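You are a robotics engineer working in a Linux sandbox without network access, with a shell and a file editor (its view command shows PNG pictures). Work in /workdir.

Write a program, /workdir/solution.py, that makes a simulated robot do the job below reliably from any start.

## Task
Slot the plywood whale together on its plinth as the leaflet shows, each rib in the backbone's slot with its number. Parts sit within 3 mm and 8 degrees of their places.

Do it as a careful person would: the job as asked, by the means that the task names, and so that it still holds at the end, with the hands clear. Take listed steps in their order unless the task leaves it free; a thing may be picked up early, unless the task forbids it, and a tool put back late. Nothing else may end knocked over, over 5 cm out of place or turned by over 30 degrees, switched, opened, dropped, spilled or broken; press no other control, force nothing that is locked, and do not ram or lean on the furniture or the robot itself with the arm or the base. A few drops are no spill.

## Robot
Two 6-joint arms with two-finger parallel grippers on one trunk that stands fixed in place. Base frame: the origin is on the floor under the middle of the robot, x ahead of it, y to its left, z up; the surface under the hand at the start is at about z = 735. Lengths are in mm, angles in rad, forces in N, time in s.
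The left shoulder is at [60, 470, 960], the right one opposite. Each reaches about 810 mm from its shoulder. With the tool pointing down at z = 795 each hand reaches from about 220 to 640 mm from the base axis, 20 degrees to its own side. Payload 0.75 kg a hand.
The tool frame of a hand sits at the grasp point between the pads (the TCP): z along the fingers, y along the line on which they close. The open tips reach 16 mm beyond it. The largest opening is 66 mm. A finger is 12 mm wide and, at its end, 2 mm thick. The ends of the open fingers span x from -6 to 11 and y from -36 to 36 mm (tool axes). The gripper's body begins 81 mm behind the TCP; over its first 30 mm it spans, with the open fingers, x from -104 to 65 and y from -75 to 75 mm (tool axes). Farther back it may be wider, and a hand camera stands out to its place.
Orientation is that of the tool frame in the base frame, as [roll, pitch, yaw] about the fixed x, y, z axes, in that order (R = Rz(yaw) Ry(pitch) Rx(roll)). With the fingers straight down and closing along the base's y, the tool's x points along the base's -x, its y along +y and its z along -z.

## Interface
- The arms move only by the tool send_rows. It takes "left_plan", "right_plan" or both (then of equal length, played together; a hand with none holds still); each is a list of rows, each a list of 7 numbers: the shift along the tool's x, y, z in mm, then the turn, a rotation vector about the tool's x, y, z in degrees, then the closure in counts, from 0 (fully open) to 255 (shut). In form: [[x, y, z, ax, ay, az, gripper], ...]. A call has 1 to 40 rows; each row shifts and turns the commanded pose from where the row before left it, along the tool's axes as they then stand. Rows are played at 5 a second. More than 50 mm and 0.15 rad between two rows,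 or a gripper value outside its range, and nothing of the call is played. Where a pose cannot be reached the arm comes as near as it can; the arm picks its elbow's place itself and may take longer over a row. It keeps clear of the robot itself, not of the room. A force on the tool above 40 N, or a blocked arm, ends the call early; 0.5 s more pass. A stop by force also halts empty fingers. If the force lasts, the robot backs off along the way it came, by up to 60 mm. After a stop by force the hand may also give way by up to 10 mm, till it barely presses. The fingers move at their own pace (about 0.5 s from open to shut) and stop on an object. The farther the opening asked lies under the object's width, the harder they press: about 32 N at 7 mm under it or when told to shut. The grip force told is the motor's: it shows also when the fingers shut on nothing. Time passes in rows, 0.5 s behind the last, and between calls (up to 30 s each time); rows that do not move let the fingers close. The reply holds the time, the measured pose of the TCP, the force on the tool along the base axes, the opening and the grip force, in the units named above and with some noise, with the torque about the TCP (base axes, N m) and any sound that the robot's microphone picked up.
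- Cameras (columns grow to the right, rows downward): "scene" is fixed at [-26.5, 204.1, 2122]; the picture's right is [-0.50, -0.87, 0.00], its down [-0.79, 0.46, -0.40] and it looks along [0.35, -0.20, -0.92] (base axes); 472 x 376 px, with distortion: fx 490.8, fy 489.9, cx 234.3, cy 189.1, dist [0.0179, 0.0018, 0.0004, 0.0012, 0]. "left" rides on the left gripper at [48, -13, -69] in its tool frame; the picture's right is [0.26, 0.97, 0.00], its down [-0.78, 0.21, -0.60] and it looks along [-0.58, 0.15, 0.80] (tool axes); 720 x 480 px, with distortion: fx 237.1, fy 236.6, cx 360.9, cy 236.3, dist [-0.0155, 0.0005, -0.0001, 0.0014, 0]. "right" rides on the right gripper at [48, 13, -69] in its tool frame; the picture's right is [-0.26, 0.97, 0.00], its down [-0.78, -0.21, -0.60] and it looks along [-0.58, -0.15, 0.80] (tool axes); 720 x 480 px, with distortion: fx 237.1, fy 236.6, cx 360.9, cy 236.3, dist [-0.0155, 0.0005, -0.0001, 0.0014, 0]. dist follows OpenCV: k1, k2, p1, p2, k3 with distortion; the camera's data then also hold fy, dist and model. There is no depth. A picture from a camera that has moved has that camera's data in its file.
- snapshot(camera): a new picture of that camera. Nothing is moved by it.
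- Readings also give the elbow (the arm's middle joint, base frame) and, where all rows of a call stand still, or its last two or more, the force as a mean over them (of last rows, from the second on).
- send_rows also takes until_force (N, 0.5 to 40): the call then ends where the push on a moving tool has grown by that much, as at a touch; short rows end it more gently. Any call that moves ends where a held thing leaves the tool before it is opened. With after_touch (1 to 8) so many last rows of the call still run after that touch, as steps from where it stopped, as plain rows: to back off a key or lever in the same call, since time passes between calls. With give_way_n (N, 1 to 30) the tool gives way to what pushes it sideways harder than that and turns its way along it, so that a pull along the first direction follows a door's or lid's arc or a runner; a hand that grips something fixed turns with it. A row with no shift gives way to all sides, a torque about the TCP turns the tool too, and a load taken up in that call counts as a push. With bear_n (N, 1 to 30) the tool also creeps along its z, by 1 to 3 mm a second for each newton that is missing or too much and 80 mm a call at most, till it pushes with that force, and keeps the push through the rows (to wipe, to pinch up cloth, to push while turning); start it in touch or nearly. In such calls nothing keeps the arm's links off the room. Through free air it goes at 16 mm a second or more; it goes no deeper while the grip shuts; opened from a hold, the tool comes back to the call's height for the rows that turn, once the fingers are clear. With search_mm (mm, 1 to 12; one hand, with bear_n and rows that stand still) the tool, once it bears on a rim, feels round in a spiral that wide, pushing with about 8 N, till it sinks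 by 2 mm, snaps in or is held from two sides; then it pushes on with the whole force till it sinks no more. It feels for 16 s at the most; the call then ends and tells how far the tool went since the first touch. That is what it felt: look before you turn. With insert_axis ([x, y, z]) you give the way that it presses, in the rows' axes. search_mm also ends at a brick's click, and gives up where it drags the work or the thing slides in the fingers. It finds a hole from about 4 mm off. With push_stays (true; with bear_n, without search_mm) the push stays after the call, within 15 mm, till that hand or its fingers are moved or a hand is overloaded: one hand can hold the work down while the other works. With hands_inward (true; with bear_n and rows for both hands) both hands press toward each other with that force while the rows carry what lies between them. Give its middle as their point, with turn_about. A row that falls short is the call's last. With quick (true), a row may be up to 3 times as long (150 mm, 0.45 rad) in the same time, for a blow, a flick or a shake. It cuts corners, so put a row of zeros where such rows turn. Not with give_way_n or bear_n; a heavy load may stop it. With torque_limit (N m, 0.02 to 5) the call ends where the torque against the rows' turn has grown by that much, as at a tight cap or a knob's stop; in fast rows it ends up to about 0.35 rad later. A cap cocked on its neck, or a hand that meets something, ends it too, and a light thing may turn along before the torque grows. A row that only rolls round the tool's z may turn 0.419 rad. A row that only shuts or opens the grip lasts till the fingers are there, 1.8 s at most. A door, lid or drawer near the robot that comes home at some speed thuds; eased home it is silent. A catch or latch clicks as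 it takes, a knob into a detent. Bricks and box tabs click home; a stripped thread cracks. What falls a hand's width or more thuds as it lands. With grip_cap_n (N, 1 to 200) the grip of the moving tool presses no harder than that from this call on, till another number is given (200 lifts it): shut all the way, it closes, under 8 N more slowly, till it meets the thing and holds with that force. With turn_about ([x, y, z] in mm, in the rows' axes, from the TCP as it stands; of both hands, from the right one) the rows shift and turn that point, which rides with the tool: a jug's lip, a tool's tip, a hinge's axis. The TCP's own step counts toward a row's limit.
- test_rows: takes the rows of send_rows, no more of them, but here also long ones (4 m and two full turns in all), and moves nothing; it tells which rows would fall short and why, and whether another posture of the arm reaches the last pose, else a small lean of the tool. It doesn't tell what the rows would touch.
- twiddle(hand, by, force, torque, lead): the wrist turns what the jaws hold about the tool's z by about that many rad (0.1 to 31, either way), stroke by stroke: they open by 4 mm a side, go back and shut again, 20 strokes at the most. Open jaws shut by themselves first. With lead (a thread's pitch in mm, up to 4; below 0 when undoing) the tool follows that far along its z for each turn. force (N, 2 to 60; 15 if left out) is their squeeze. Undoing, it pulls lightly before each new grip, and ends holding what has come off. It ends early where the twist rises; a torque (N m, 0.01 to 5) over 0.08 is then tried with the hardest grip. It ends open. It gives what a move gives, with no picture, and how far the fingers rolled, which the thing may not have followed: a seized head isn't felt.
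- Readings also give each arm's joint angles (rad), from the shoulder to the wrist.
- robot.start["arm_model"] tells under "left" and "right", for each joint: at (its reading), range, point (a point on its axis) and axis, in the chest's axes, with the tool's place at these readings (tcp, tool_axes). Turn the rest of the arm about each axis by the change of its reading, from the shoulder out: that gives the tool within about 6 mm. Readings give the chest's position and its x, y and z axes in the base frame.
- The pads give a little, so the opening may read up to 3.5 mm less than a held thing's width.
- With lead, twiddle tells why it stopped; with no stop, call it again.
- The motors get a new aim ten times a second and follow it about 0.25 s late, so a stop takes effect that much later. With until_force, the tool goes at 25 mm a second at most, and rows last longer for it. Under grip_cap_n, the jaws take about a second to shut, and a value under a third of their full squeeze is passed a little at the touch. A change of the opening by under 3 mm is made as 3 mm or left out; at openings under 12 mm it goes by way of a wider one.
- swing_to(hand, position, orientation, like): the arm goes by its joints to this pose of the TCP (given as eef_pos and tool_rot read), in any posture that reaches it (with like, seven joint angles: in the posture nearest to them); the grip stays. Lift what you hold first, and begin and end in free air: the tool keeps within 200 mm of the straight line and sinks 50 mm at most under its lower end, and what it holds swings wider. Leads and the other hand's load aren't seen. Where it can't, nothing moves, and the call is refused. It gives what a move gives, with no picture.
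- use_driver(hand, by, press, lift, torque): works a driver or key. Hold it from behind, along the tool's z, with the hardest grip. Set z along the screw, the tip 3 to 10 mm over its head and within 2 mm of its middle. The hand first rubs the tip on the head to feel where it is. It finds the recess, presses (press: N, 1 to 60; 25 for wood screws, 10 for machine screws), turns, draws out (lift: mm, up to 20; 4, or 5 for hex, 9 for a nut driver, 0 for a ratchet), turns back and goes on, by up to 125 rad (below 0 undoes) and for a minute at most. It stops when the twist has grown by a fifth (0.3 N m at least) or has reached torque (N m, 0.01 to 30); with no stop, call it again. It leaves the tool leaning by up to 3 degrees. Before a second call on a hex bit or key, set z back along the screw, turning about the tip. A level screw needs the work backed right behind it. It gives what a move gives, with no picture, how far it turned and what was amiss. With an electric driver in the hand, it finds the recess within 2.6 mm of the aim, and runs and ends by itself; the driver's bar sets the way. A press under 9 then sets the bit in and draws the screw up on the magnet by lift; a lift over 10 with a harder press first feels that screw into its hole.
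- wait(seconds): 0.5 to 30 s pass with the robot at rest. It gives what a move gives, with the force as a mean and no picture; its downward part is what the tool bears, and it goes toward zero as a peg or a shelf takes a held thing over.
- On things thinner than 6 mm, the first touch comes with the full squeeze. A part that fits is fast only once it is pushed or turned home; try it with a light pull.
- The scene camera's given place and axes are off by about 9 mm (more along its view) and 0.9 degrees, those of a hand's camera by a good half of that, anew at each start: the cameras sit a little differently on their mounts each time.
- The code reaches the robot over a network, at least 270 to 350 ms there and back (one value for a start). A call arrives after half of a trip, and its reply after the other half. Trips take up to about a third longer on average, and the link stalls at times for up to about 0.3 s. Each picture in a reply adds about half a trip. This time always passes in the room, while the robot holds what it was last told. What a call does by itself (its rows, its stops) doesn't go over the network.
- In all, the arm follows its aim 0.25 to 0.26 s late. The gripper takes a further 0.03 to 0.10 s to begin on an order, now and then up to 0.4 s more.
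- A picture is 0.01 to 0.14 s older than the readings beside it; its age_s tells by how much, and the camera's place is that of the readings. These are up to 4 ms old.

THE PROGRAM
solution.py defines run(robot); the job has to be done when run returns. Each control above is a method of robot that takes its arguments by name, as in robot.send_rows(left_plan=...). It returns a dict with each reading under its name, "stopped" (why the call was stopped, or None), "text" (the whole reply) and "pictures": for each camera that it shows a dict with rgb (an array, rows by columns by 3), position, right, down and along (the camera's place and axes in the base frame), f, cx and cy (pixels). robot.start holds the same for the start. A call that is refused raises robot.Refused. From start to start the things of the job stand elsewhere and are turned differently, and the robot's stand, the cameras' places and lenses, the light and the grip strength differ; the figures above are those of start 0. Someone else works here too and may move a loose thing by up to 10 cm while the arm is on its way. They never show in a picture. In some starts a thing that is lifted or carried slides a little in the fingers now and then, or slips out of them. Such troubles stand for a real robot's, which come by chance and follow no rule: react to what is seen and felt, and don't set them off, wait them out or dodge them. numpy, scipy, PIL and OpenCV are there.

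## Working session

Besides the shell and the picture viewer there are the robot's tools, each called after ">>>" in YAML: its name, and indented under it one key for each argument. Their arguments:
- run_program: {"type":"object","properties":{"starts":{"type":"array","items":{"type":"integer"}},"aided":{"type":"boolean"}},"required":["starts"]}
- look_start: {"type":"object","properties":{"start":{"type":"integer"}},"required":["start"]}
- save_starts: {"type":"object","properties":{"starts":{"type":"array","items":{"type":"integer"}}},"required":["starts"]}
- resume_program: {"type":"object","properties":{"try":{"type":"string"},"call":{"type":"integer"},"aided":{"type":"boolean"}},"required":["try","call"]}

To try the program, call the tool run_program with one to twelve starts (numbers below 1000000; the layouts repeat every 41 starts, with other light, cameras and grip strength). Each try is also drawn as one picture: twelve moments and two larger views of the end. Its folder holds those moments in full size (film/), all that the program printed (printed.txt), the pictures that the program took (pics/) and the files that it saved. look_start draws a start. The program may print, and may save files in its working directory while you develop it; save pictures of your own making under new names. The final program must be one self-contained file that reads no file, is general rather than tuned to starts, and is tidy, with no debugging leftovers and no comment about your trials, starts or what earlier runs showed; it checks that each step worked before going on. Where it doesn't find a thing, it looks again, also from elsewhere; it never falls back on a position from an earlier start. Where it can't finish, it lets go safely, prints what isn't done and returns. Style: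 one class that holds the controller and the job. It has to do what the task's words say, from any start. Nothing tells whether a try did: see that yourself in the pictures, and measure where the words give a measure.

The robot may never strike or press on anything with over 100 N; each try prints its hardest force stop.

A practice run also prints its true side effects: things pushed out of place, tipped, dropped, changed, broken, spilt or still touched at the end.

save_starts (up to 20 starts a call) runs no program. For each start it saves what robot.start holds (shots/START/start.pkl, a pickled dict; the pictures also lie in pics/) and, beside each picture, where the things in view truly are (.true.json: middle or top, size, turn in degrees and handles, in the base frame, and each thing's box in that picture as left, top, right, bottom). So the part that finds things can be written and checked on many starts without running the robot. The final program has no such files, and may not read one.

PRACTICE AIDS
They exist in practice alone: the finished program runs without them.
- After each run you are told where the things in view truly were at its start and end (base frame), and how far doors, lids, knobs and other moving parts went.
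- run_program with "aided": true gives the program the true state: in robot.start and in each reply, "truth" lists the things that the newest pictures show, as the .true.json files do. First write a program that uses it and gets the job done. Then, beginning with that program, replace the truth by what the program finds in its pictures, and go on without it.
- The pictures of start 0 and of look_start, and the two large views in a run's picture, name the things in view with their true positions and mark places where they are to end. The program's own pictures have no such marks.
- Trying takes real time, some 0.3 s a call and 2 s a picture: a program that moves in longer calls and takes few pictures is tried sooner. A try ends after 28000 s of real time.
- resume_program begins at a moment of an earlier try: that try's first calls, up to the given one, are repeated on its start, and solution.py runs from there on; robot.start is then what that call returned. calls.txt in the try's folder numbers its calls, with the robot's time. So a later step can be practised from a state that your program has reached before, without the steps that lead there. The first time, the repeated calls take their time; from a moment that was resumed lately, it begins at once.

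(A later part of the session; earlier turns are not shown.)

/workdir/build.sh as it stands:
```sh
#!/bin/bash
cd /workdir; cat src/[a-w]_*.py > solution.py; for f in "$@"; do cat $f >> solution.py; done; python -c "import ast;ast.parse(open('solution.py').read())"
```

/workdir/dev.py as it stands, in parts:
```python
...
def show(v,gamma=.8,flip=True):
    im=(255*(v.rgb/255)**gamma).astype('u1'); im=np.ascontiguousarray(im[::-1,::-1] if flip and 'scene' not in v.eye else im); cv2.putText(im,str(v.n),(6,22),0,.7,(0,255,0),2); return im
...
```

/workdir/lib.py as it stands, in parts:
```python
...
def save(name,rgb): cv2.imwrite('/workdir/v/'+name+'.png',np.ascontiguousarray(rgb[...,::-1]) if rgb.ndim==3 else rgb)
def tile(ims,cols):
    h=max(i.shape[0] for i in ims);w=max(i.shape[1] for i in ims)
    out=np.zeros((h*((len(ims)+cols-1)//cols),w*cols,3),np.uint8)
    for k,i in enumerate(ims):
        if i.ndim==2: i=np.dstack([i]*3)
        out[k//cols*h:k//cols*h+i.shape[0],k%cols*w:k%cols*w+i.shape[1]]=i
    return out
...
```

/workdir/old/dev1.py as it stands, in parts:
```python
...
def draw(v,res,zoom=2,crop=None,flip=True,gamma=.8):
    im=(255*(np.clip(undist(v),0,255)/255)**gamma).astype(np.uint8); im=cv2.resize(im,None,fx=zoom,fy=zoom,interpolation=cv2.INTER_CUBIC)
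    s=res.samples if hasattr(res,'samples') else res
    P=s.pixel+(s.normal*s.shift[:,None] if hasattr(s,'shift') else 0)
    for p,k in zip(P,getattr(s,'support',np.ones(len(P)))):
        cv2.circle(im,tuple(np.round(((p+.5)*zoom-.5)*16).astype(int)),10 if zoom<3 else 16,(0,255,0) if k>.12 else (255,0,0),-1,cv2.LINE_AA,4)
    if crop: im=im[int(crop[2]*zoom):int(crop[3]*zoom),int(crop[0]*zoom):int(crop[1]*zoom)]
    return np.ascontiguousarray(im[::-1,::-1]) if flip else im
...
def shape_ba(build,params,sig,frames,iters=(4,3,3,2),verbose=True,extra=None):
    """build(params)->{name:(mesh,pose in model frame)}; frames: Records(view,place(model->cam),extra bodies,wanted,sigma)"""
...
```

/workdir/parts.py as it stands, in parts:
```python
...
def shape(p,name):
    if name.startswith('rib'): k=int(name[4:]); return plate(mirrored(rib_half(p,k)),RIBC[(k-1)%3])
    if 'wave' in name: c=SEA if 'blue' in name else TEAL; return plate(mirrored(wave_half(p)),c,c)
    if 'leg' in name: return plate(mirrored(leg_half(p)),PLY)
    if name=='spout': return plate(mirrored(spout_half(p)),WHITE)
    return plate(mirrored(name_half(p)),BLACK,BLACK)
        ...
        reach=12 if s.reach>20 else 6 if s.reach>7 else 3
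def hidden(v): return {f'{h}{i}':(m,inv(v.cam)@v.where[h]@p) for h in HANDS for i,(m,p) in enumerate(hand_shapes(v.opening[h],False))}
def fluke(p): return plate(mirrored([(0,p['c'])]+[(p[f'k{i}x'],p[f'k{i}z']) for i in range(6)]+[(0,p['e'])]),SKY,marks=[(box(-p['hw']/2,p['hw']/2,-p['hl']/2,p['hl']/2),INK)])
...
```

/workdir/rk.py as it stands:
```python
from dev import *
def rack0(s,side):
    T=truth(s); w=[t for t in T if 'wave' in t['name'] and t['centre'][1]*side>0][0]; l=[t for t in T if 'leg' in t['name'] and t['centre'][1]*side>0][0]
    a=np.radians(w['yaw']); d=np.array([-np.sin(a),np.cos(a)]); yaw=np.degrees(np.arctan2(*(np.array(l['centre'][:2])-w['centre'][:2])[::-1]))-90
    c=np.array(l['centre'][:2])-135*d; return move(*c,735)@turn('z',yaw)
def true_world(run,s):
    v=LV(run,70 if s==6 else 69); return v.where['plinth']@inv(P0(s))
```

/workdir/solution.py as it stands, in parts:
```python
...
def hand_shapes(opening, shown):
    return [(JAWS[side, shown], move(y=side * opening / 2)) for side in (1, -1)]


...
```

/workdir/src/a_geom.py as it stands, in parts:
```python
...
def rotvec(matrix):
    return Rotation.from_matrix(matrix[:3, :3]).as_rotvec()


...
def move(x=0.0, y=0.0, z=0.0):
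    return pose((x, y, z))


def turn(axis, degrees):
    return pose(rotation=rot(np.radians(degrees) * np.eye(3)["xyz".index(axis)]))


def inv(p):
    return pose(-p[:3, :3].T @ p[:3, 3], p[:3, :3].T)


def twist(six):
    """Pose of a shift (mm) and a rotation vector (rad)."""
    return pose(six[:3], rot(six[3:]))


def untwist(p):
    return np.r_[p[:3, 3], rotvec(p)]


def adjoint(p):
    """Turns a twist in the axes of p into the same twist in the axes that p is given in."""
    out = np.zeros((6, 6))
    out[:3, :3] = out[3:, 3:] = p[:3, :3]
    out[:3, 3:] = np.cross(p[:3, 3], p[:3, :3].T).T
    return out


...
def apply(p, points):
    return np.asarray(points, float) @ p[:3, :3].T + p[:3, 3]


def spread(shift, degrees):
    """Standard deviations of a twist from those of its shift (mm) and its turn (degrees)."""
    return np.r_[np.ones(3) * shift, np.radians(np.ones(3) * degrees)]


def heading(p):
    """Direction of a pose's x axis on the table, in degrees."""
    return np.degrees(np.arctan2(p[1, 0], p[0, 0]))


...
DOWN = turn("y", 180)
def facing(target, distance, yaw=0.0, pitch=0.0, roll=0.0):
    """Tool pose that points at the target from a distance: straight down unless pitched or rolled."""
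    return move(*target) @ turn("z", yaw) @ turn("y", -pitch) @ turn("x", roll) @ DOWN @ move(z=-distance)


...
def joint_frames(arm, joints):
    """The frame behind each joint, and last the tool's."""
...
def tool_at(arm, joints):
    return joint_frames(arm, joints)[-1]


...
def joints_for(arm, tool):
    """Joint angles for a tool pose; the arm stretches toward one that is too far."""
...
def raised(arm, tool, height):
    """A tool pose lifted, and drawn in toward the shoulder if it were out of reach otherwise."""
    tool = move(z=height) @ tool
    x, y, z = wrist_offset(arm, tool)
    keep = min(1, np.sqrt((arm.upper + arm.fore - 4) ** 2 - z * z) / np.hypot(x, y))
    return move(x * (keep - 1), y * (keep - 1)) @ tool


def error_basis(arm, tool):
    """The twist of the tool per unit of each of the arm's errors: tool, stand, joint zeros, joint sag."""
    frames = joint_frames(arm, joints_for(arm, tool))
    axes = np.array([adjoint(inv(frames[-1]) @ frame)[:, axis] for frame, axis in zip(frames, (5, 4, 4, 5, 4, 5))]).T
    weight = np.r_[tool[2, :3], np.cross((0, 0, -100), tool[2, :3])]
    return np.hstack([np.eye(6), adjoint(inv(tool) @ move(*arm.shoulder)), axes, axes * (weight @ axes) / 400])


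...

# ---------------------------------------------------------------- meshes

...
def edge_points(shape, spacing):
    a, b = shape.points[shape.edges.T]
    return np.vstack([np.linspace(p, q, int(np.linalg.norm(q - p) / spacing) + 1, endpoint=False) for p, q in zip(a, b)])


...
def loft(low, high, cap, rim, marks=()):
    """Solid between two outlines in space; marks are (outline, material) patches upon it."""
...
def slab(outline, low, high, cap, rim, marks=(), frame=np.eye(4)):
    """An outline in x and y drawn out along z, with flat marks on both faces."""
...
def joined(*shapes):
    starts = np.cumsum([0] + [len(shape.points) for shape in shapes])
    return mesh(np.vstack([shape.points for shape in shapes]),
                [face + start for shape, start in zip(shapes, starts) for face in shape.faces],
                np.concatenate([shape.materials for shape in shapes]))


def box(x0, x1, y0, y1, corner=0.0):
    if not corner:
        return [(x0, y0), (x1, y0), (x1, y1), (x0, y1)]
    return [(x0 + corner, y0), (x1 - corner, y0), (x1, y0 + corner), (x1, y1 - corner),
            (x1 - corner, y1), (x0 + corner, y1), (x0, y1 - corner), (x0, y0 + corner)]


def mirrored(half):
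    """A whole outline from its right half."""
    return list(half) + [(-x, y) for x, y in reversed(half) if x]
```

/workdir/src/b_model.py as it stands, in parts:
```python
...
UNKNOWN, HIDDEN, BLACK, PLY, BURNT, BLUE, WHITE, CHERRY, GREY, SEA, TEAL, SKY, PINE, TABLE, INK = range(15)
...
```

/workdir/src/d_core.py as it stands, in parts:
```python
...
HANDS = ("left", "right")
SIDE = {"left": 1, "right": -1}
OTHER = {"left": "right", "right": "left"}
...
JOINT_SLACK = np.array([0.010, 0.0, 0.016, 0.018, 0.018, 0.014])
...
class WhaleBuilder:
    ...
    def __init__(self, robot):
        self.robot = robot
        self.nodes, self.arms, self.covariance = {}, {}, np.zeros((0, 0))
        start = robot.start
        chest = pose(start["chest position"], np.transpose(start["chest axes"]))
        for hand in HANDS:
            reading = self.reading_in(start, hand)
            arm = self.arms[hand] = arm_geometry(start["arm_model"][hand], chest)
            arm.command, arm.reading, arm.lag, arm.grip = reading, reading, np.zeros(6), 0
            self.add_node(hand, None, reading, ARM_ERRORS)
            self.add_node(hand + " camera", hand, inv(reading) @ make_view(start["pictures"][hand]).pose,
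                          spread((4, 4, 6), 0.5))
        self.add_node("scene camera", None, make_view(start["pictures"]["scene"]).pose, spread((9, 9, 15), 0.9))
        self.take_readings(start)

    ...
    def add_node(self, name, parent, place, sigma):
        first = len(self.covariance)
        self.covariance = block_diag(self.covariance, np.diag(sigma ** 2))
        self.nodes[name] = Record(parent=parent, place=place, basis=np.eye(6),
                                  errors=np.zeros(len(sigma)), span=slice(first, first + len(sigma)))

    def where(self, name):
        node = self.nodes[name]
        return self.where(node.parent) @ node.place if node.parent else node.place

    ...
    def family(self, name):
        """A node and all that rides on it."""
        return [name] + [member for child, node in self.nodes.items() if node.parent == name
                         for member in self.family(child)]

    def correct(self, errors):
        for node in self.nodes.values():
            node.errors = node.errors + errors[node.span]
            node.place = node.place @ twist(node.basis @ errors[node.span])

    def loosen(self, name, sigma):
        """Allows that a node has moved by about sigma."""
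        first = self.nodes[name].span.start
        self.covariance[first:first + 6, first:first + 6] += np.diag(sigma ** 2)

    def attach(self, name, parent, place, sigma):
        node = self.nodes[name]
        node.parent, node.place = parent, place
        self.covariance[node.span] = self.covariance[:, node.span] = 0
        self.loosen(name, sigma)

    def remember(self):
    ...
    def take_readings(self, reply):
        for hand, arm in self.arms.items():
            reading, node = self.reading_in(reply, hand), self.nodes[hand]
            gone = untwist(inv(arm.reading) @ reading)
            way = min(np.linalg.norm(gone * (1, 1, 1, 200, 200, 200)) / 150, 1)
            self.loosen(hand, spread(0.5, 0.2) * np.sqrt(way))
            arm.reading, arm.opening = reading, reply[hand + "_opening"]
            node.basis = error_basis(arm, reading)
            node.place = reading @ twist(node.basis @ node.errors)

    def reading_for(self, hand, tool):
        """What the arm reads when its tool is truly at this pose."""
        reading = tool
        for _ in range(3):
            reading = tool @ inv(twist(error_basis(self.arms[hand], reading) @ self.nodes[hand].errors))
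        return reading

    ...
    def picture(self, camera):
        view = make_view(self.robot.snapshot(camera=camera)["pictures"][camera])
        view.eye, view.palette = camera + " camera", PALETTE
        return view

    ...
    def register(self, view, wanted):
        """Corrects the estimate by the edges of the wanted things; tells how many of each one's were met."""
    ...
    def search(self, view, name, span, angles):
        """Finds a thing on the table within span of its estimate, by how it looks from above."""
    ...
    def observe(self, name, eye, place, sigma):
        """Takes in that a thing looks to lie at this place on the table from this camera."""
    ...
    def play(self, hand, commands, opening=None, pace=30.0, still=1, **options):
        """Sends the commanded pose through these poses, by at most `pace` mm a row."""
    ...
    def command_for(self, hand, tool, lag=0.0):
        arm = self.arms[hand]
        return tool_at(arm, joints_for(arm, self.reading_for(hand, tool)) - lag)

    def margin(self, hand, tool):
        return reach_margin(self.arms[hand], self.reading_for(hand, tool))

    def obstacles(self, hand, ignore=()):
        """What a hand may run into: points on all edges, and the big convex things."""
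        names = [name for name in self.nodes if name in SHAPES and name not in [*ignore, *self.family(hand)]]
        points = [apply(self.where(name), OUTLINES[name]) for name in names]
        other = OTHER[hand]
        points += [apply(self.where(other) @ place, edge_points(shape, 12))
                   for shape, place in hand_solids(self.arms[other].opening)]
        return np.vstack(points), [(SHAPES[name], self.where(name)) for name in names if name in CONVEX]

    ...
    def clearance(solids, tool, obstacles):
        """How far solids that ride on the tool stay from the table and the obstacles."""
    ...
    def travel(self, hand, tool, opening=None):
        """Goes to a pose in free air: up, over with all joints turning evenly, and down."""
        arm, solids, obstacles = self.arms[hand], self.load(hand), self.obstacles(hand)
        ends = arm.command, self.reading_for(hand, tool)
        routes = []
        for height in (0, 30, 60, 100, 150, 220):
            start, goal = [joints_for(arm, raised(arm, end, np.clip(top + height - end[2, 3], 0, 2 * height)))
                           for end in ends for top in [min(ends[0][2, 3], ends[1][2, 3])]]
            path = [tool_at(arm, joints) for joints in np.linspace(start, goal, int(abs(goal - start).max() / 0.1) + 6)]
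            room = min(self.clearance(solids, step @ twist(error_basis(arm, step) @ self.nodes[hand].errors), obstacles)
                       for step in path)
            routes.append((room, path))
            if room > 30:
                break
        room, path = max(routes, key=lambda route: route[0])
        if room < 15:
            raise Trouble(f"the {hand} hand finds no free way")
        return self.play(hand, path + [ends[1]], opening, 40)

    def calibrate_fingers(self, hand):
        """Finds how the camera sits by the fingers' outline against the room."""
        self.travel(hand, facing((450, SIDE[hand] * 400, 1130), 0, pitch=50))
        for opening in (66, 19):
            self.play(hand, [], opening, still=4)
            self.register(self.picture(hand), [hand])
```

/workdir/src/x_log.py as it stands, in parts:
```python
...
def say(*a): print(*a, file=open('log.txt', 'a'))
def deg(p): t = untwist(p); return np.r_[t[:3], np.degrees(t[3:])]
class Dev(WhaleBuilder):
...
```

View /workdir/v/a.png

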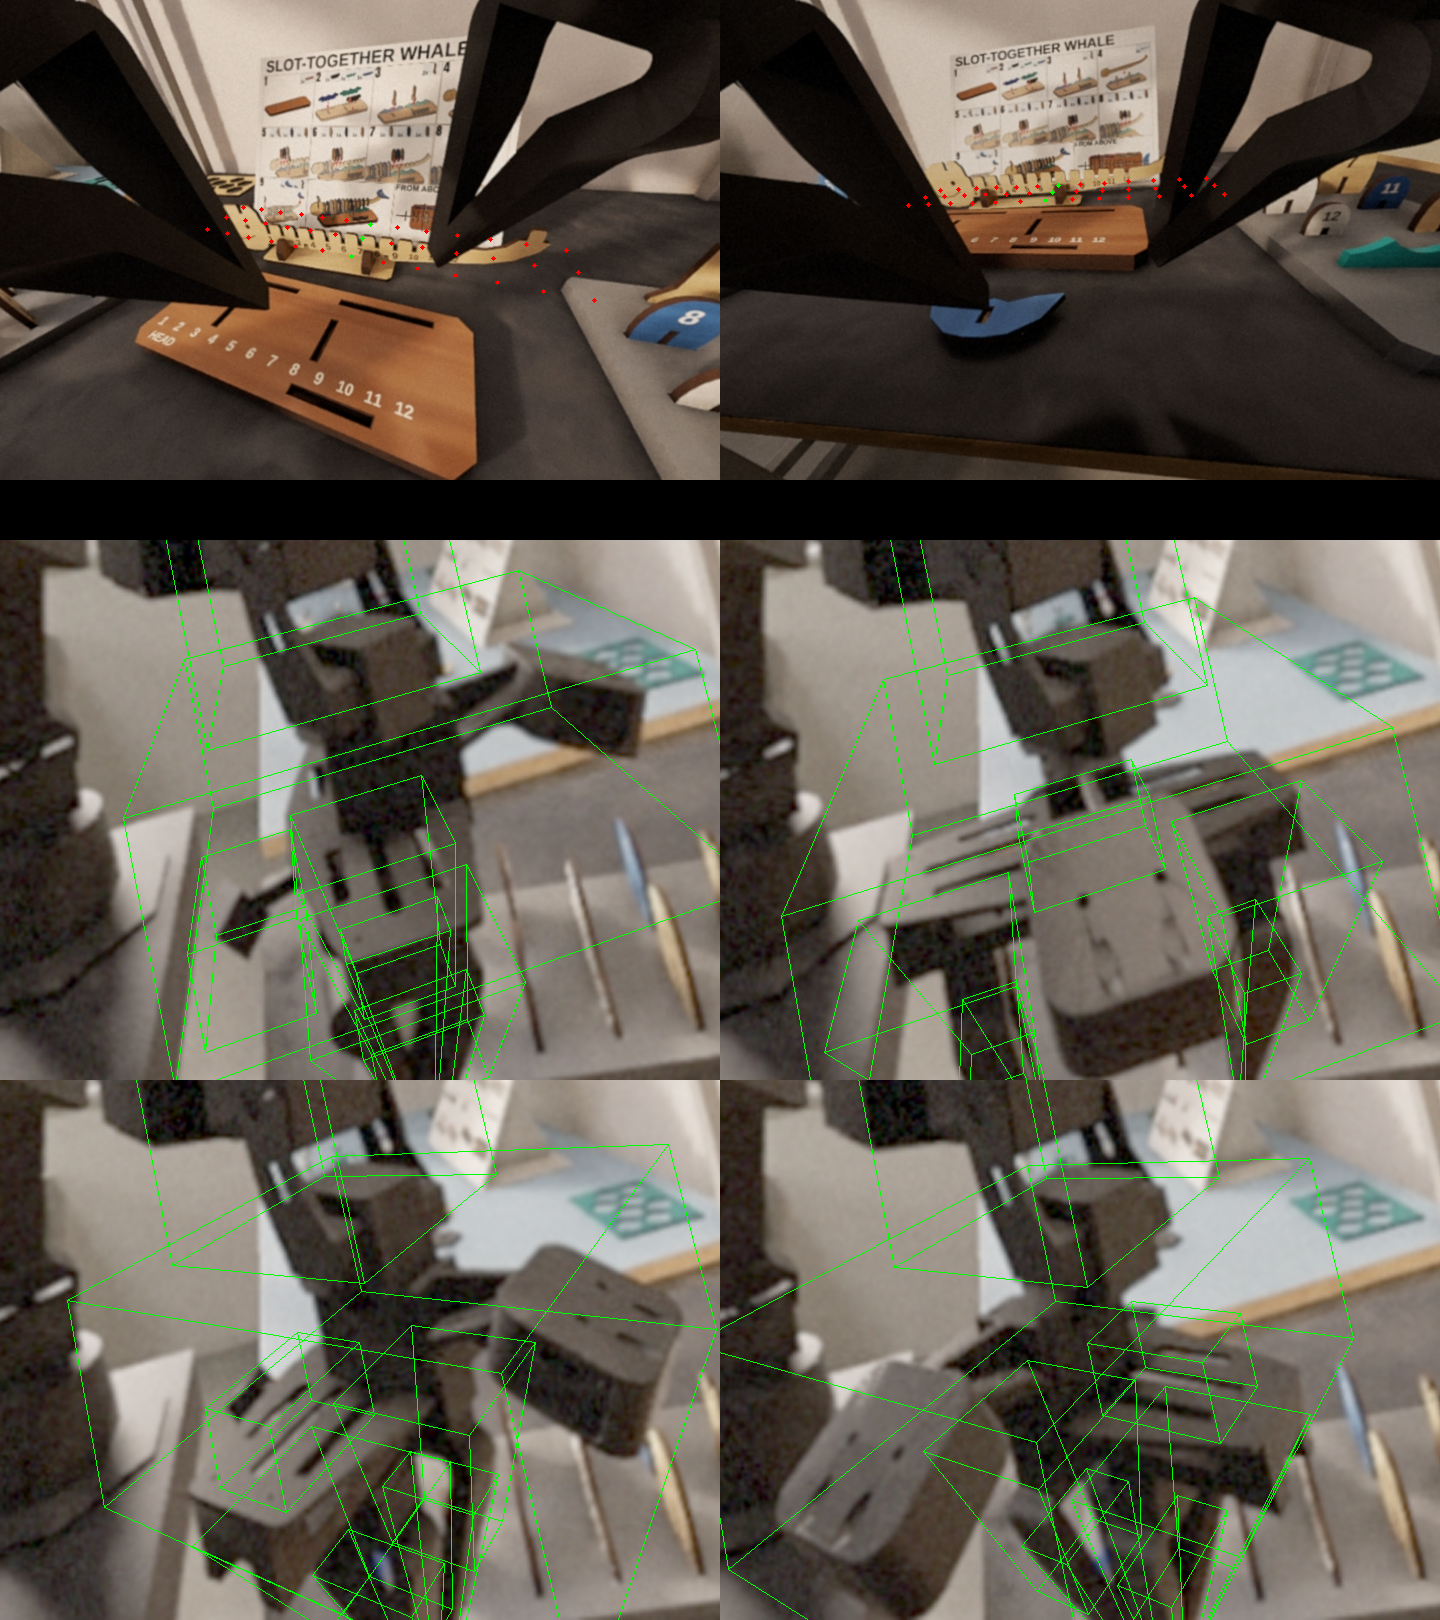

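```bash
cd /workdir; cat > t.py <<'E'
from parts import *
run='009_start6'
def ray(n,u,w):
    v=LV(run,n); C=inv(v.where['plinth'])@v.cam; d=np.r_[(np.array([719-u,479-w])-v.centre)/v.focal,1]; d=C[:3,:3]@d; return C[:3,3],d/np.linalg.norm(d)
R=[ray(35,259,58),ray(70,230,55)]
A=sum(np.eye(3)-np.outer(d,d) for o,d in R); X=np.linalg.solve(A,sum((np.eye(3)-np.outer(d,d))@o for o,d in R)); print(X)
o,d=ray(70,435,26); print(o+d*(X[2]-o[2])/d[2])
o,d=ray(35,501,246); print(o+d*(0-o[2])/d[2])
# scene camera view for corners
for s in (6,):
    v=LV(run,4); save('b',cv2.resize(show(v),None,fx=2,fy=2))
def build(p): return {'l':(slab(box(-p['w']/2,p['w']/2,0,p['h']),-3,0,WHITE,WHITE),move(p['x'],p['y'],p['z'])@turn('z',p['yaw'])@turn('x',p['lean']))}
o2,d2=ray(70,435,26); Y=o2+d2*(X[2]-o2[2])/d2[2]; B=o+d*(0-o[2])/d[2]
yaw=np.degrees(np.arctan2(*(Y-X)[1::-1])); w=np.linalg.norm(Y-X); up=Y-B
p=dict(w=w,h=np.linalg.norm(up),x=B[0]-w/2,y=B[1]-w/2*np.sin(np.radians(yaw)),z=0,yaw=yaw,lean=np.degrees(np.arctan2(up[2],up[1]))); print(p)
fr=[Record(view=v,place=inv(v.cam)@v.where['plinth'],extra=hidden(v),sigma=spread(.5,.1),key=n) for n in (5,7,8,9,29,30,31,32,33,34,35,36,37,39,40,59,60,61,62,63,64,68,70) for v in [LV(run,n)]]
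p=shape_ba(build,p,{'*':15,'yaw':3,'lean':3},fr,(14,12,8,6,5,4,3))
save('a',tile([draw(f.view,f.samples,1) for f in fr if f.key in(31,40,64,62)],2))
E
python t.py
```

```text
[-203.63  301.74  260.54]
[196.55 338.   260.54]
[213.4  236.61   0.  ]
{'w': np.float64(401.82418303179514), 'h': np.float64(280.08127431438106), 'x': np.float64(12.4882006551762), 'y': np.float64(218.47861365072995), 'z': 0, 'yaw': np.float64(5.1770358962775145), 'lean': np.float64(68.7368193540393)}
n 3899 inl 0.621 med 0.139
w=403.43(±0.4) h=290.80(±0.4) x=4.68(±0.2) y=196.71(±0.3) z=11.26(±0.2) yaw=3.66 lean=60.01
```

```bash
cd /workdir; python - <<'E'
s=open('src/a_geom.py').read()
a=s.index('def error_basis('); b=s.index('# ---------------------------------------------------------------- meshes')
s=s[:a]+'''def true_tool(arm, reading, errors):
    """Where the tool truly is at a reading, and how it twists with each of the arm's errors.

    These are a twist of the tool, a twist of the stand, the joints' zeros and the joints' sag.
    """
    joints = joints_for(arm, reading)
    frames = joint_frames(arm, joints)
    axes = np.array([adjoint(inv(frames[-1]) @ frame)[:, axis] for frame, axis in zip(frames, (5, 4, 4, 5, 4, 5))]).T
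    axes *= (-1, 1, 1, -1, 1, -1)
    sag = np.r_[reading[2, :3], np.cross((0, 0, -100), reading[2, :3])] @ axes / 400
    stand = adjoint(inv(reading) @ move(*arm.shoulder))
    bent = inv(frames[-1]) @ tool_at(arm, joints + errors[12:18] + sag * errors[18:])
    tool = reading @ twist(stand @ errors[6:12]) @ bent @ twist(errors[:6])
    return tool, np.hstack([np.eye(6), stand, axes, axes * sag])


ARM_ERRORS = np.r_[spread(1.5, 1), spread(1.5, 0.2), 0.01, 0.012, 0.012, 0.05, 0.05, 0.05, np.full(6, 0.01)]


'''+s[b:]
open('src/a_geom.py','w').write(s)
s=open('src/d_core.py').read()
s=s.replace('''            node.basis = error_basis(arm, reading)
            node.place = reading @ twist(node.basis @ node.errors)
''','''            node.place, node.basis = true_tool(arm, reading, node.errors)
''')
s=s.replace('''            reading = tool @ inv(twist(error_basis(self.arms[hand], reading) @ self.nodes[hand].errors))
''','''            reading = reading @ inv(self.tool_for(hand, reading)) @ tool
''')
s=s.replace('''    def reading_for(''','''    def tool_for(self, hand, reading):
        return true_tool(self.arms[hand], reading, self.nodes[hand].errors)[0]

    def reading_for(''')
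s=s.replace('''            node.place = node.place @ twist(node.basis @ errors[node.span])
''','''            node.place = node.place @ twist(node.basis @ errors[node.span])
        for hand, arm in self.arms.items():
            self.nodes[hand].place = self.tool_for(hand, arm.reading)
''')
s=s.replace('''self.clearance(solids, step @ twist(error_basis(arm, step) @ self.nodes[hand].errors), obstacles)
                       for step in path)''','''self.clearance(solids, self.tool_for(hand, step), obstacles) for step in path)''')
s=s.replace('''    def loosen(self, name, sigma):
        """Allows that a node has moved by about sigma."""
        first = self.nodes[name].span.start
        self.covariance[first:first + 6, first:first + 6] += np.diag(sigma ** 2)

    def attach(self, name, parent, place, sigma):
        node = self.nodes[name]
        node.parent, node.place = parent, place
        self.covariance[node.span] = self.covariance[:, node.span] = 0
        self.loosen(name, sigma)
''','''    def loosen(self, name, sigma, about=np.eye(4)):
        """Allows that a node has twisted by about sigma, about a frame given in its own."""
        first, root = self.nodes[name].span.start, adjoint(about) * sigma
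        self.covariance[first:first + 6, first:first + 6] += root @ root.T

    def attach(self, name, parent, place, sigma, about=np.eye(4)):
        node = self.nodes[name]
        node.parent, node.place = parent, place
        self.covariance[node.span] = self.covariance[:, node.span] = 0
        self.loosen(name, sigma, about)
''')
s=s.replace("arm.command, arm.reading, arm.lag, arm.grip = reading, reading, np.zeros(6), 0","arm.command, arm.reading, arm.grip = reading, reading, 0\n            arm.lag_down, arm.lag_up = np.zeros(6), np.zeros(6)")
open('src/d_core.py','w').write(s)
E
cat > src/b_model.py <<'E'


# ---------------------------------------------------------------- the kit, as measured (mm)

UNKNOWN, HIDDEN, BLACK, PLY, BURNT, BLUE, WHITE, CHERRY, GREY, SEA, TEAL, SKY, TABLE, INK = range(14)
PALETTE = np.array([(90, 90, 90), (12, 12, 12), (14, 13, 12), (175, 140, 90), (62, 40, 28), (52, 82, 120),
                    (175, 165, 152), (170, 115, 76), (116, 108, 100), (42, 68, 145), (32, 122, 112),
                    (88, 122, 168), (66, 60, 56), (30, 20, 14)], float)
TABLE_TOP = 735.0
UPRIGHT = turn("x", 90)


def plate(outline, face, rim=BURNT, marks=()):
    """A part cut from 6 mm sheet: it stands in the x-z plane, its foot at z = 0."""
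    return slab(outline, -3, 3, face, rim, marks, UPRIGHT)


def block(x0, x1, y0, y1, z0, z1, material=HIDDEN):
    return slab(box(x0, x1, y0, y1), z0, z1, material, material)


def bounding_box(shape):
    return block(*np.c_[shape.points.min(0), shape.points.max(0)].ravel())


def mouth(x, y, length, width):
    return box(x - length / 2, x + length / 2, y - width / 2, y + width / 2), INK


def notch(x, edge, end):
    """The outline of a slot with a flared mouth, from left to right."""
    throat = edge + np.sign(end - edge) * 4
    return [(x - 5.1, edge), (x - 3.15, throat), (x - 3.15, end), (x + 3.15, end), (x + 3.15, throat), (x + 5.1, edge)]


def tab(length, depth):
    return [(length / 2 - 1.5, 0), (length / 2, 2), (length / 2, depth)]


TAB_DEPTH = 14.0
RIB_SIZES = [(52, 67.2), (58, 74.4), (62, 80.2), (64, 83), (62, 81), (59.2, 77.2), (55, 72.7), (50, 67),
             (45.2, 60.5), (40, 54.1), (36, 48.5), (32, 42.9)]
RIB_SLOT_SHARE = 0.457
RIB_SLOTS = [(-148 + 24 * k, 32.4 if k > 8 else 34, 17.2 + 1.35 * max(k - 8, 0)) for k in range(12)]
LEG_SLOTS = {"front leg": -88, "hind leg": 32}


def rib_outline(number):
    width, height = RIB_SIZES[number - 1]
    angles = np.linspace(-np.pi / 2, np.pi / 2, 17)[1:]
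    side = np.c_[width / 2 * np.round(np.cos(angles), 9) ** 0.858,
                 height / 2 * (1 + np.sign(angles) * abs(np.sin(angles)) ** 0.858)].tolist()
    if number == 3:
        side[4:8] = [(35.4, 14.2), (62.9, 10.7), (68.5, 10.7), (61.5, 21.8), (31.2, 40.2)]
    return mirrored(notch(0, 0, RIB_SLOT_SHARE * height)[3:] + side)


WAVE = mirrored(tab(100, TAB_DEPTH) + [(70, TAB_DEPTH)] + [
    (70 - k * 70 / 12, (25.2, 26.1, 28, 31.2, 36)[min(k % 8, 8 - k % 8)]) for k in range(13)])
NAME_PLATE = mirrored(tab(70, TAB_DEPTH) + [(48, TAB_DEPTH), (48, 30), (44, 34)])
LEG = mirrored(tab(44, TAB_DEPTH) + [(28, TAB_DEPTH), (28, 18), (15.1, 34.2), (13.2, 86)] + notch(0, 86, 72.3)[:2:-1])
SPOUT = mirrored(notch(0, 0, 14)[3:] + [(11.5, 0), (11.5, 22.6), (7.6, 34), (13, 43.3), (22.1, 39.8), (25.2, 48.2),
                                        (17.1, 57.2), (7.2, 54.4), (0, 64.2)])
FLUKE = mirrored([(0, -19.3), (8.9, -18.8), (22, -16.1), (41, -3.2), (53.9, 22), (32.1, 19.2), (13, 12.3), (0, 16.1)])
BACKBONE = ([(-155, 0), (-158, -8.2), (-170, -16.2), (-190, -18.2), (-212, -15.2), (-229, -5.3), (-236.3, 10),
             (-238.5, 29.3), (-230.5, 48.9), (-214.7, 60)] + notch(-188.1, 62, 48)
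            + [(-170, 62), (-161, 52), (-157, 36)] + [point for slot in RIB_SLOTS for point in notch(*slot)]
            + [(140, 32), (164.8, 40.2), (176, 52.1), (182.8, 52.1), (182.8, 63.5), (184.6, 66), (195.4, 66),
               (197.2, 63.5), (197.2, 52.1), (204.2, 52.1), (197.6, 39.2), (177.8, 24.7), (149, 14.5), (45, 0)]
            + notch(32, 0, 7.8)[::-1] + notch(-88, 0, 7.8)[::-1])
EYE = [(-184.6 + 4 * np.cos(a), 26 + 4 * np.sin(a)) for a in np.arange(12) * np.pi / 6]

OUTLINES = {"name plate": NAME_PLATE, "teal wave": WAVE, "blue wave": WAVE, "front leg": LEG, "hind leg": LEG,
            "backbone": BACKBONE, **{f"rib {k}": rib_outline(k) for k in range(1, 13)}, "fluke": FLUKE, "spout": SPOUT}
LOOKS = {"name plate": (BLACK, BLACK), "teal wave": (TEAL, TEAL), "blue wave": (SEA, SEA), "front leg": (PLY,),
         "hind leg": (PLY,), "backbone": (PLY, BURNT, [(EYE, INK)]), "spout": (WHITE,),
         "fluke": (SKY, BURNT, [mouth(0, 0, 7.8, 15.8)]),
         **{f"rib {k + 1}": ((PLY, BLUE, WHITE)[k % 3],) for k in range(12)}}
RACKS = {"left rack": {"blue wave": (0, -135), "rib 1": (46, -81), "spout": (-46, -81), "rib 2": (46, -27),
                       "rib 6": (-46, -27), "rib 3": (0, 27), "rib 4": (46, 81), "rib 5": (-46, 81),
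                       "front leg": (0, 135)},
         "right rack": {"name plate": (0, -135), "teal wave": (0, -81), "rib 10": (46, -27), "rib 12": (-46, -27),
                        "rib 11": (46, 27), "rib 9": (-46, 27), "rib 7": (46, 81), "rib 8": (-46, 81),
                        "hind leg": (0, 135)}}
BRACKET = mirrored([(21.9, 5.5), (21.9, 19.2), (12.2, 35.3)])

SHAPES = {name: plate(outline, *LOOKS[name]) for name, outline in OUTLINES.items()}
SHAPES.update({rack: slab(box(-92, 92, -158, 158, 8), 0, 16.3, GREY, GREY,
                          [mouth(x, y, 2 * max(OUTLINES[name])[0], 6.5) for name, (x, y) in slots.items()])
               for rack, slots in RACKS.items()})
SHAPES["plinth"] = slab(box(-165, 165, -63, 63, 14), 0, 20, CHERRY, BURNT,
                        [mouth(-78, 46.9, 102.5, 8.55), mouth(78, 46.9, 102.5, 8.55), mouth(60, -50, 72.5, 8.6),
                         *[mouth(x, 0, 8.6, 46.5) for x in LEG_SLOTS.values()]])
SHAPES["rest"] = joined(slab(box(-158.2, 42.2, -24.2, 24.2, 5.4), 0, 5.5, PLY, BURNT),
                        *[slab(BRACKET, -5.9, 5.9, PLY, BURNT, (), move(x) @ turn("z", 90) @ UPRIGHT) for x in (-124, 8)])
SHAPES["block"] = block(-12, 12, -10, 10, 0, 17.6)
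SHAPES["leaflet"] = slab(box(-202, 202, 0, 304), -3, 0, WHITE, WHITE, (), turn("x", 60))
CONVEX = ("plinth", "left rack", "right rack", "leaflet")
EDGE_POINTS = {name: edge_points(shape, 8 if name in CONVEX else 3) for name, shape in SHAPES.items()}

# Where each part waits, and how deep it sits there.
STORES = {name: (rack, move(x, y, 4), 12.5) for rack, slots in RACKS.items() for name, (x, y) in slots.items()}
STORES["backbone"] = ("rest", move(z=21.5), 14)
STORES["fluke"] = ("block", move(z=20.6) @ turn("x", -90), 0)

# Where each part belongs, in the leaflet's order, and how far above that it first meets its seat.
ACROSS = turn("z", 90)
SEATS = {"name plate": ("plinth", move(60, -50, 20 - TAB_DEPTH), TAB_DEPTH),
         "teal wave": ("plinth", move(78, 46.9, 20 - TAB_DEPTH), TAB_DEPTH),
         "blue wave": ("plinth", move(-78, 46.9, 20 - TAB_DEPTH), TAB_DEPTH),
         **{leg: ("plinth", move(x, 0, 20 - TAB_DEPTH) @ ACROSS, TAB_DEPTH) for leg, x in LEG_SLOTS.items()},
         "backbone": ("plinth", move(z=20 - TAB_DEPTH + 64.5), 21.5),
         **{f"rib {k + 1}": ("backbone", move(x, 0, end - RIB_SLOT_SHARE * size[1]) @ ACROSS,
                             edge - end + RIB_SLOT_SHARE * size[1])
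            for k, ((x, edge, end), size) in enumerate(zip(RIB_SLOTS, RIB_SIZES))},
         "fluke": ("backbone", move(190, 0, 55.1) @ turn("z", -90) @ turn("x", -90), 14),
         "spout": ("backbone", move(-188.1, 0, 34) @ ACROSS, 28)}


# ---------------------------------------------------------------- the hand, in the tool's frame

def finger(side, material):
    tip = [(-2.46, 0.05, 16.5), (7.46, 0, 16), (7.46, 1.8, 16), (-2.46, 1.8, 16.5)]
    root = [(-23.1, 5.75, -40), (18.35, 6.2, -40), (18.35, 26.95, -40), (-23.1, 26.95, -40)]
    return loft(*[(np.array(ring) * (1, side, 1))[::side] for ring in (root, tip)], material, material)


def knuckle(side):
    front = [(-20, 3, -22), (16, 3, -22), (16, 27, -22), (-20, 27, -22)]
    back = [(-32, 2, -72), (31, 2, -72), (31, 62, -72), (-32, 62, -72)]
    return loft(*[(np.array(ring) * (1, side, 1))[::side] for ring in (back, front)], HIDDEN, HIDDEN)


JAWS = {(side, shown): (finger(side, BLACK if shown else HIDDEN), knuckle(side))
        for side in (1, -1) for shown in (False, True)}
PALM = [block(-32, 32, -75, 75, -120, -72), block(-106, -30, -28, 28, -158, -88),
        block(30, 66, -26, 26, -100, -58), block(-36, 36, -36, 36, -235, -120)]
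PAD = move(2.5, 0, 8)


def jaws(opening, shown=False):
    return [(shape, move(y=side * opening / 2)) for side in (1, -1) for shape in JAWS[side, shown]]


def hand_solids(opening):
    return jaws(opening) + [(shape, np.eye(4)) for shape in PALM]


# ---------------------------------------------------------------- ways to hold a part

def anchors(name):
    """Points of a part that the fingers may aim at, each with a cost."""
    if name == "backbone":
        return [((x, 8), abs(x + 64) / 40) for x in (-64, -40, -88, -112, -136)] + [((-195, 25), 3), ((-210, 20), 4)]
    if "wave" in name:
        return [((x, 22), abs(x) / 50) for x in (0, -47, 47, -58, 58)]
    if name == "name plate":
        return [((x, 20), abs(x) / 50) for x in (0, -30, 30)]
    height = max(z for _, z in OUTLINES[name])
    return [((0, share * height), cost) for share, cost in ((0.6, 0), (0.4, 0.3))]


def face_grasps(name):
    """Tool poses in a part's frame with a finger on each face, leaning in the part's plane."""
    outline = np.array(OUTLINES[name], "f4")
    hull = outline if "wave" in name or name in ("backbone", "spout") else cv2.convexHull(outline)
    for anchor, cost in anchors(name):
        for lean in (0, -15, 15, -30, 30, -45, 45, -60, 60):
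            back = np.array([np.sin(np.radians(lean)), np.cos(np.radians(lean))])
            edge = next(far for far in range(200) if cv2.pointPolygonTest(hull, tuple(anchor + far * back), False) < 0)
            x, z = anchor + max(edge - 10, 0) * back
            for flip in (0, 180):
                tool = move(x, 0, z) @ turn("y", lean) @ DOWN @ turn("z", flip) @ inv(PAD)
                yield Record(tool=tool, width=6.0, cost=cost + (lean / 35) ** 2, tag=('face', anchor, lean, flip))


def edge_grasps(name):
    """Tool poses in a part's frame with a finger on each of two opposite edges."""
    if name == "fluke":
        for lean in (0, -20, 20, -40, 40):
            for flip in (0, 180):
                tool = move(0, 0, -1.6) @ turn("z", lean) @ turn("x", -90) @ turn("z", flip) @ move(z=3) @ inv(move(2.5, 0, 15))
                yield Record(tool=tool, width=35.4, cost=(lean / 35) ** 2, tag=('edge', lean, flip))


GRASPS = {name: [*(() if name == "fluke" else face_grasps(name)), *edge_grasps(name)] for name in OUTLINES}
E
python - <<'E'
s=open('/workdir/src/d_core.py').read()
s=s.replace("OUTLINES[name]","EDGE_POINTS[name]").replace("hand_shapes(","jaws(")
open('/workdir/src/d_core.py','w').write(s)
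E
sed -i 's/hand_shapes(/jaws(/' parts.py
cat > src/e_job.py <<'E'

    def lag(self, hand):
        arm = self.arms[hand]
        return joints_for(arm, arm.reading) - joints_for(arm, arm.command)

    def come_in(self, hand, tool, way):
        """Backs off and comes to a pose along `way`, so that every joint's friction lags it as it did before."""
        arm = self.arms[hand]
        goal = joints_for(arm, self.reading_for(hand, tool))
        off = joints_for(arm, self.reading_for(hand, move(*(-12 * way)) @ tool)) - goal
        off = np.copysign(np.maximum(abs(off) * 1.5, JOINT_SLACK), off)
        self.play(hand, [tool_at(arm, goal - arm.lag_up + off)])
        arm.lag_up = self.lag(hand)
        self.play(hand, [tool_at(arm, goal - arm.lag_down + off * share) for share in (0.6, 0.3, 0.1, 0)], still=2)
        arm.lag_down = self.lag(hand)

    def slide(self, hand, tools, lag, **options):
        """Goes straight through true tool poses, allowing for the given lag."""
        return self.play(hand, [self.command_for(hand, tool, lag) for tool in tools], **options)

    # ------------------------------------------------------------ the job

    def station(self, name):
        parent = self.nodes[name].parent
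        return self.station(parent) if parent else name

    def look(self, hand, *stations):
        wanted = [name for station in (*stations, hand) for name in self.family(station) if name in SHAPES]
        for name in wanted:
            if self.nodes[name].parent:
                self.loosen(name, spread(0.05, 0.05))
        return self.register(self.picture(hand), wanted)

    def survey(self):
        """Finds the plinth, the racks and the rest of the kit from above."""
        for hand in HANDS:
            self.calibrate_fingers(hand)
            self.park(hand)
        view = self.picture("scene")
        flat = spread((1, 1, 0), (0, 0, 1))
        for name, guess, span, angle in (("plinth", None, 220, 25), ("rest", (20, 135), 100, 20),
                                         ("block", (70, -140), 150, 40), ("leaflet", (0, 210), 140, 25),
                                         ("left rack", (-370, 50), 170, 40), ("right rack", (380, 50), 170, 40)):
            place = self.where("plinth") @ move(*guess) if guess else move(460, 20, TABLE_TOP) @ turn("z", -90)
            self.add_node(name, None, place, flat * spread(span, angle))
            for part, (store, spot, _) in STORES.items():
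                if store == name:
                    self.add_node(part, name, spot, self.play_of(part))
            score, place = self.search(view, name, span, np.arange(-angle, angle + 1, 5))
            self.observe(name, view.eye, place, spread(4, 2))
            say('found', name, round(score, 2), deg(place))
        for hand in HANDS:
            side = SIDE[hand]
            for k, (yaw, pitch) in enumerate(((-30, 20), (-60, 15), (-90, 30), (0, 30))):
                self.view_from(hand, apply(self.where("plinth"), (-side * 70, 0, 20)), 170 if k == 0 else 130, side * yaw, pitch)
                self.look(hand, "plinth")
            rack = hand + " rack"
            self.view_from(hand, apply(self.where(rack), (0, 0, 30)), 170, 0, 5)
            self.look(hand, rack)
            self.park(hand)

    def view_from(self, hand, target, distance, yaw, pitch):
        tools = [facing(target, distance, yaw, pitch + more) for more in (0, 10, -10, 20, -20, 30)]
        self.travel(hand, next((tool for tool in tools if self.margin(hand, tool) > 0), tools[0]), 66)

    def park(self, hand):
        self.travel(hand, facing((300, SIDE[hand] * 560, 1000), 0))

    @staticmethod
    def play_of(name):
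        if name == "fluke":
            return spread((1, 0.3, 1), (0.5, 2, 0.5))
        if name == "backbone":
            return spread((1, 0.2, 0.3), (0.7, 0.15, 0.15))
        return spread((0.3, 0.15, 0.2), (0.7, 0.4, 0.25))

    def seat(self, name):
        parent, place, _ = SEATS[name]
        return self.where(parent) @ place

    def effort(self, hand, tool, opening, lift, obstacles):
        """A cost for working at this tool pose, or None where the arm or the room does not allow it."""
        reach = min(self.margin(hand, move(z=z) @ tool) for z in (0, lift))
        if reach < 0:
            return None
        room = min(self.clearance(hand_solids(opening), move(z=z) @ tool, obstacles) for z in (0, 12))
        return None if room < 2 else 6 / (reach + 3) + 6 / room

    def options(self, hand, name, place, margin, lift):
        """The costs of a part's grasps when it is at this place."""
        obstacles = self.obstacles(hand, [name])
        costs = [self.effort(hand, place @ grasp.tool, grasp.width + margin, lift, obstacles) for grasp in GRASPS[name]]
        return np.array([np.inf if cost is None else cost for cost in costs])

    def plan(self, name):
        grasps, here, seat = GRASPS[name], self.where(name), self.seat(name)
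        turns = [np.eye(4)] if name in ("backbone", "fluke", "name plate") else [np.eye(4), turn("z", 180)]
        base = np.array([grasp.cost for grasp in grasps])
        plans = []
        for hand in HANDS:
            taking = self.options(hand, name, here, 16, 35)
            for turned in turns:
                total = base + taking + self.options(hand, name, seat @ turned, 8, SEATS[name][2] + 20)
                plans.append((total.min(), hand, grasps[total.argmin()], turned))
        return min(plans, key=lambda plan: plan[0])

    def miss(self, hand, tool):
        """How far the tool is off a pose: the shift at its pads (base axes) and the turn (degrees)."""
        now = self.where(hand)
        return (now @ PAD)[:3, 3] - (tool @ PAD)[:3, 3], np.degrees(rotvec(now @ inv(tool)))

    def take(self, hand, name, grasp, askew=0):
        arm, station, down = self.arms[hand], self.station(name), np.array([0, 0, -1.0])
        def goal():
            return self.where(name) @ grasp.tool @ PAD @ turn("x", askew) @ inv(PAD)
        self.travel(hand, raised(arm, goal(), 70), grasp.width + 22)
        self.look(hand, station)
        self.come_in(hand, move(z=30) @ goal(), down)
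        self.look(hand, station)
        for _ in range(3):
            self.come_in(hand, move(z=8) @ goal(), down)
            self.slide(hand, [goal()], arm.lag_down, pace=4, still=2)
            self.look(hand, station)
            shift, turned = self.miss(hand, goal())
            say('   take miss', shift, turned)
            if np.linalg.norm(shift) < 1.2:
                break
        self.play(hand, [], 0, still=3)
        off = untwist(inv(self.where(hand) @ PAD) @ self.where(name) @ grasp.tool @ PAD) * (1, 0, 1, 0, 1, 0)
        place = PAD @ twist(off) @ inv(grasp.tool @ PAD)
        self.attach(name, hand, place, spread((1, 0.25, 1), (0.6, 2, 0.5)), inv(place) @ PAD)
        self.loosen(station, spread((0.5, 0.5, 0), (0, 0, 0.2)))
        start = self.where(hand)
        self.slide(hand, [start, move(z=STORES[name][2] + 8) @ start], arm.lag_up, pace=5)
        say('   lift miss', *self.miss(hand, move(z=STORES[name][2] + 8) @ start))
        self.slide(hand, [raised(arm, start, 70)], arm.lag_up)
        self.look(hand, station)
        say('   in hand', deg(inv(PAD) @ self.nodes[name].place @ grasp.tool @ PAD))

    def set_in(self, hand, name, turned):
        arm, down, (parent, spot, depth) = self.arms[hand], np.array([0, 0, -1.0]), SEATS[name]
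        def goal(height):
            return move(z=height) @ self.seat(name) @ turned @ inv(self.nodes[name].place)
        def off(height):
            return deg(inv(move(z=height) @ self.seat(name) @ turned) @ self.where(name))
        self.travel(hand, raised(arm, goal(depth), 50))
        self.look(hand, "plinth")
        self.come_in(hand, goal(depth + 15), down)
        self.look(hand, "plinth")
        for _ in range(5):
            self.come_in(hand, goal(depth + 3), down)
            self.look(hand, "plinth")
            error = off(depth + 3); say('   hover miss', error)
            if abs(error[:2]).max() < 0.6:
                break
        for height in (depth - 5, depth / 2 - 3, -4):
            self.slide(hand, [goal(height)], arm.lag_down, pace=3, still=2)
            say('   down', height, off(0))
        self.loosen(name, spread((0.7, 0.1, 0.7), (0.3, 1, 0.3)), inv(self.nodes[name].place) @ PAD)
        self.loosen("plinth", spread((0.5, 0.5, 0), (0, 0, 0.2)))
        self.look(hand, "plinth")
        say('   seated', off(0))
        start = self.where(hand)
        self.slide(hand, [start], (arm.lag_down + arm.lag_up) / 2)
        self.play(hand, [], arm.opening + 12, still=3)
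        self.attach(name, parent, spot @ turned, self.play_of(name) * 2)
        self.slide(hand, [start, move(z=25) @ start], arm.lag_up, pace=6)
        self.slide(hand, [raised(arm, start, 70)], arm.lag_up, opening=40)
        self.look(hand, "plinth")
        say('   placed', deg(inv(spot @ turned) @ self.nodes[name].place))
E
cat > ex_b.py <<'E'

def run(robot):
    b = Dev(robot); b.survey(); last = None
    for name in SEATS:
        cost, hand, grasp, turned = b.plan(name); say('PLAN', name, hand, round(cost, 2), grasp.tag, heading(turned))
        if not np.isfinite(cost): continue
        o = OTHER[hand]; s = SIDE[hand]
        b.take(hand, name, grasp)
        if name not in ('backbone', 'hind leg', 'teal wave'):
            b.travel(hand, facing((380, s * 70, 990), 0, 0, 0, 0) if name != 'fluke' else facing((380, s * 70, 990), 0, 90, 50))
            c = apply(b.where(name), SHAPES[name].points.mean(0))
            for yaw, pitch in ((s * 90, 75), (s * 65, 80)):
                b.travel(o, facing(c, 75 if name != 'fluke' else 120, yaw, pitch), 66); b.picture(o, name)
            b.park(o)
        b.set_in(hand, name, turned)
        b.park(hand)
E
./build.sh src/x_log.py ex_b.py; cat > t.py <<'E'
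exec(open('/workdir/solution.py').read())
for n,g in GRASPS.items(): print(n,len(g),end='; ')
E
time python t.py; time python fake.py 8 2>&1 | tail -5; grep 'found\|PLAN' /tmp/fk/log.txt
```

```text
          ~~~~^^^^^^^^^^^^^^^^^^^^^^^^^^^^^^^^^^^^^^^^^^^^^^^^^^^^^^^^^^^^^^^^^^^^^^^^^^^^^^
  File "/workdir/solution.py", line 325, in <module>
    [mouth(x, y, 2 * max(OUTLINES[name])[0], 6.5) for name, (x, y) in slots.items()])
                     ~~~^^^^^^^^^^^^^^^^
TypeError: '>' not supported between instances of 'list' and 'tuple'Traceback (most recent call last):
  File "/workdir/t.py", line 1, in <module>
    exec(open('/workdir/solution.py').read())
    ~~~~^^^^^^^^^^^^^^^^^^^^^^^^^^^^^^^^^^^^^
  File "<string>", line 325, in <module>
TypeError: '>' not supported between instances of 'list' and 'tuple'

real	0m0.381s
user	0m0.463s
sys	0m0.059s

real	0m0.284s
user	0m0.467s
sys	0m0.020s
grep: /tmp/fk/log.txt: No such file or directory
```

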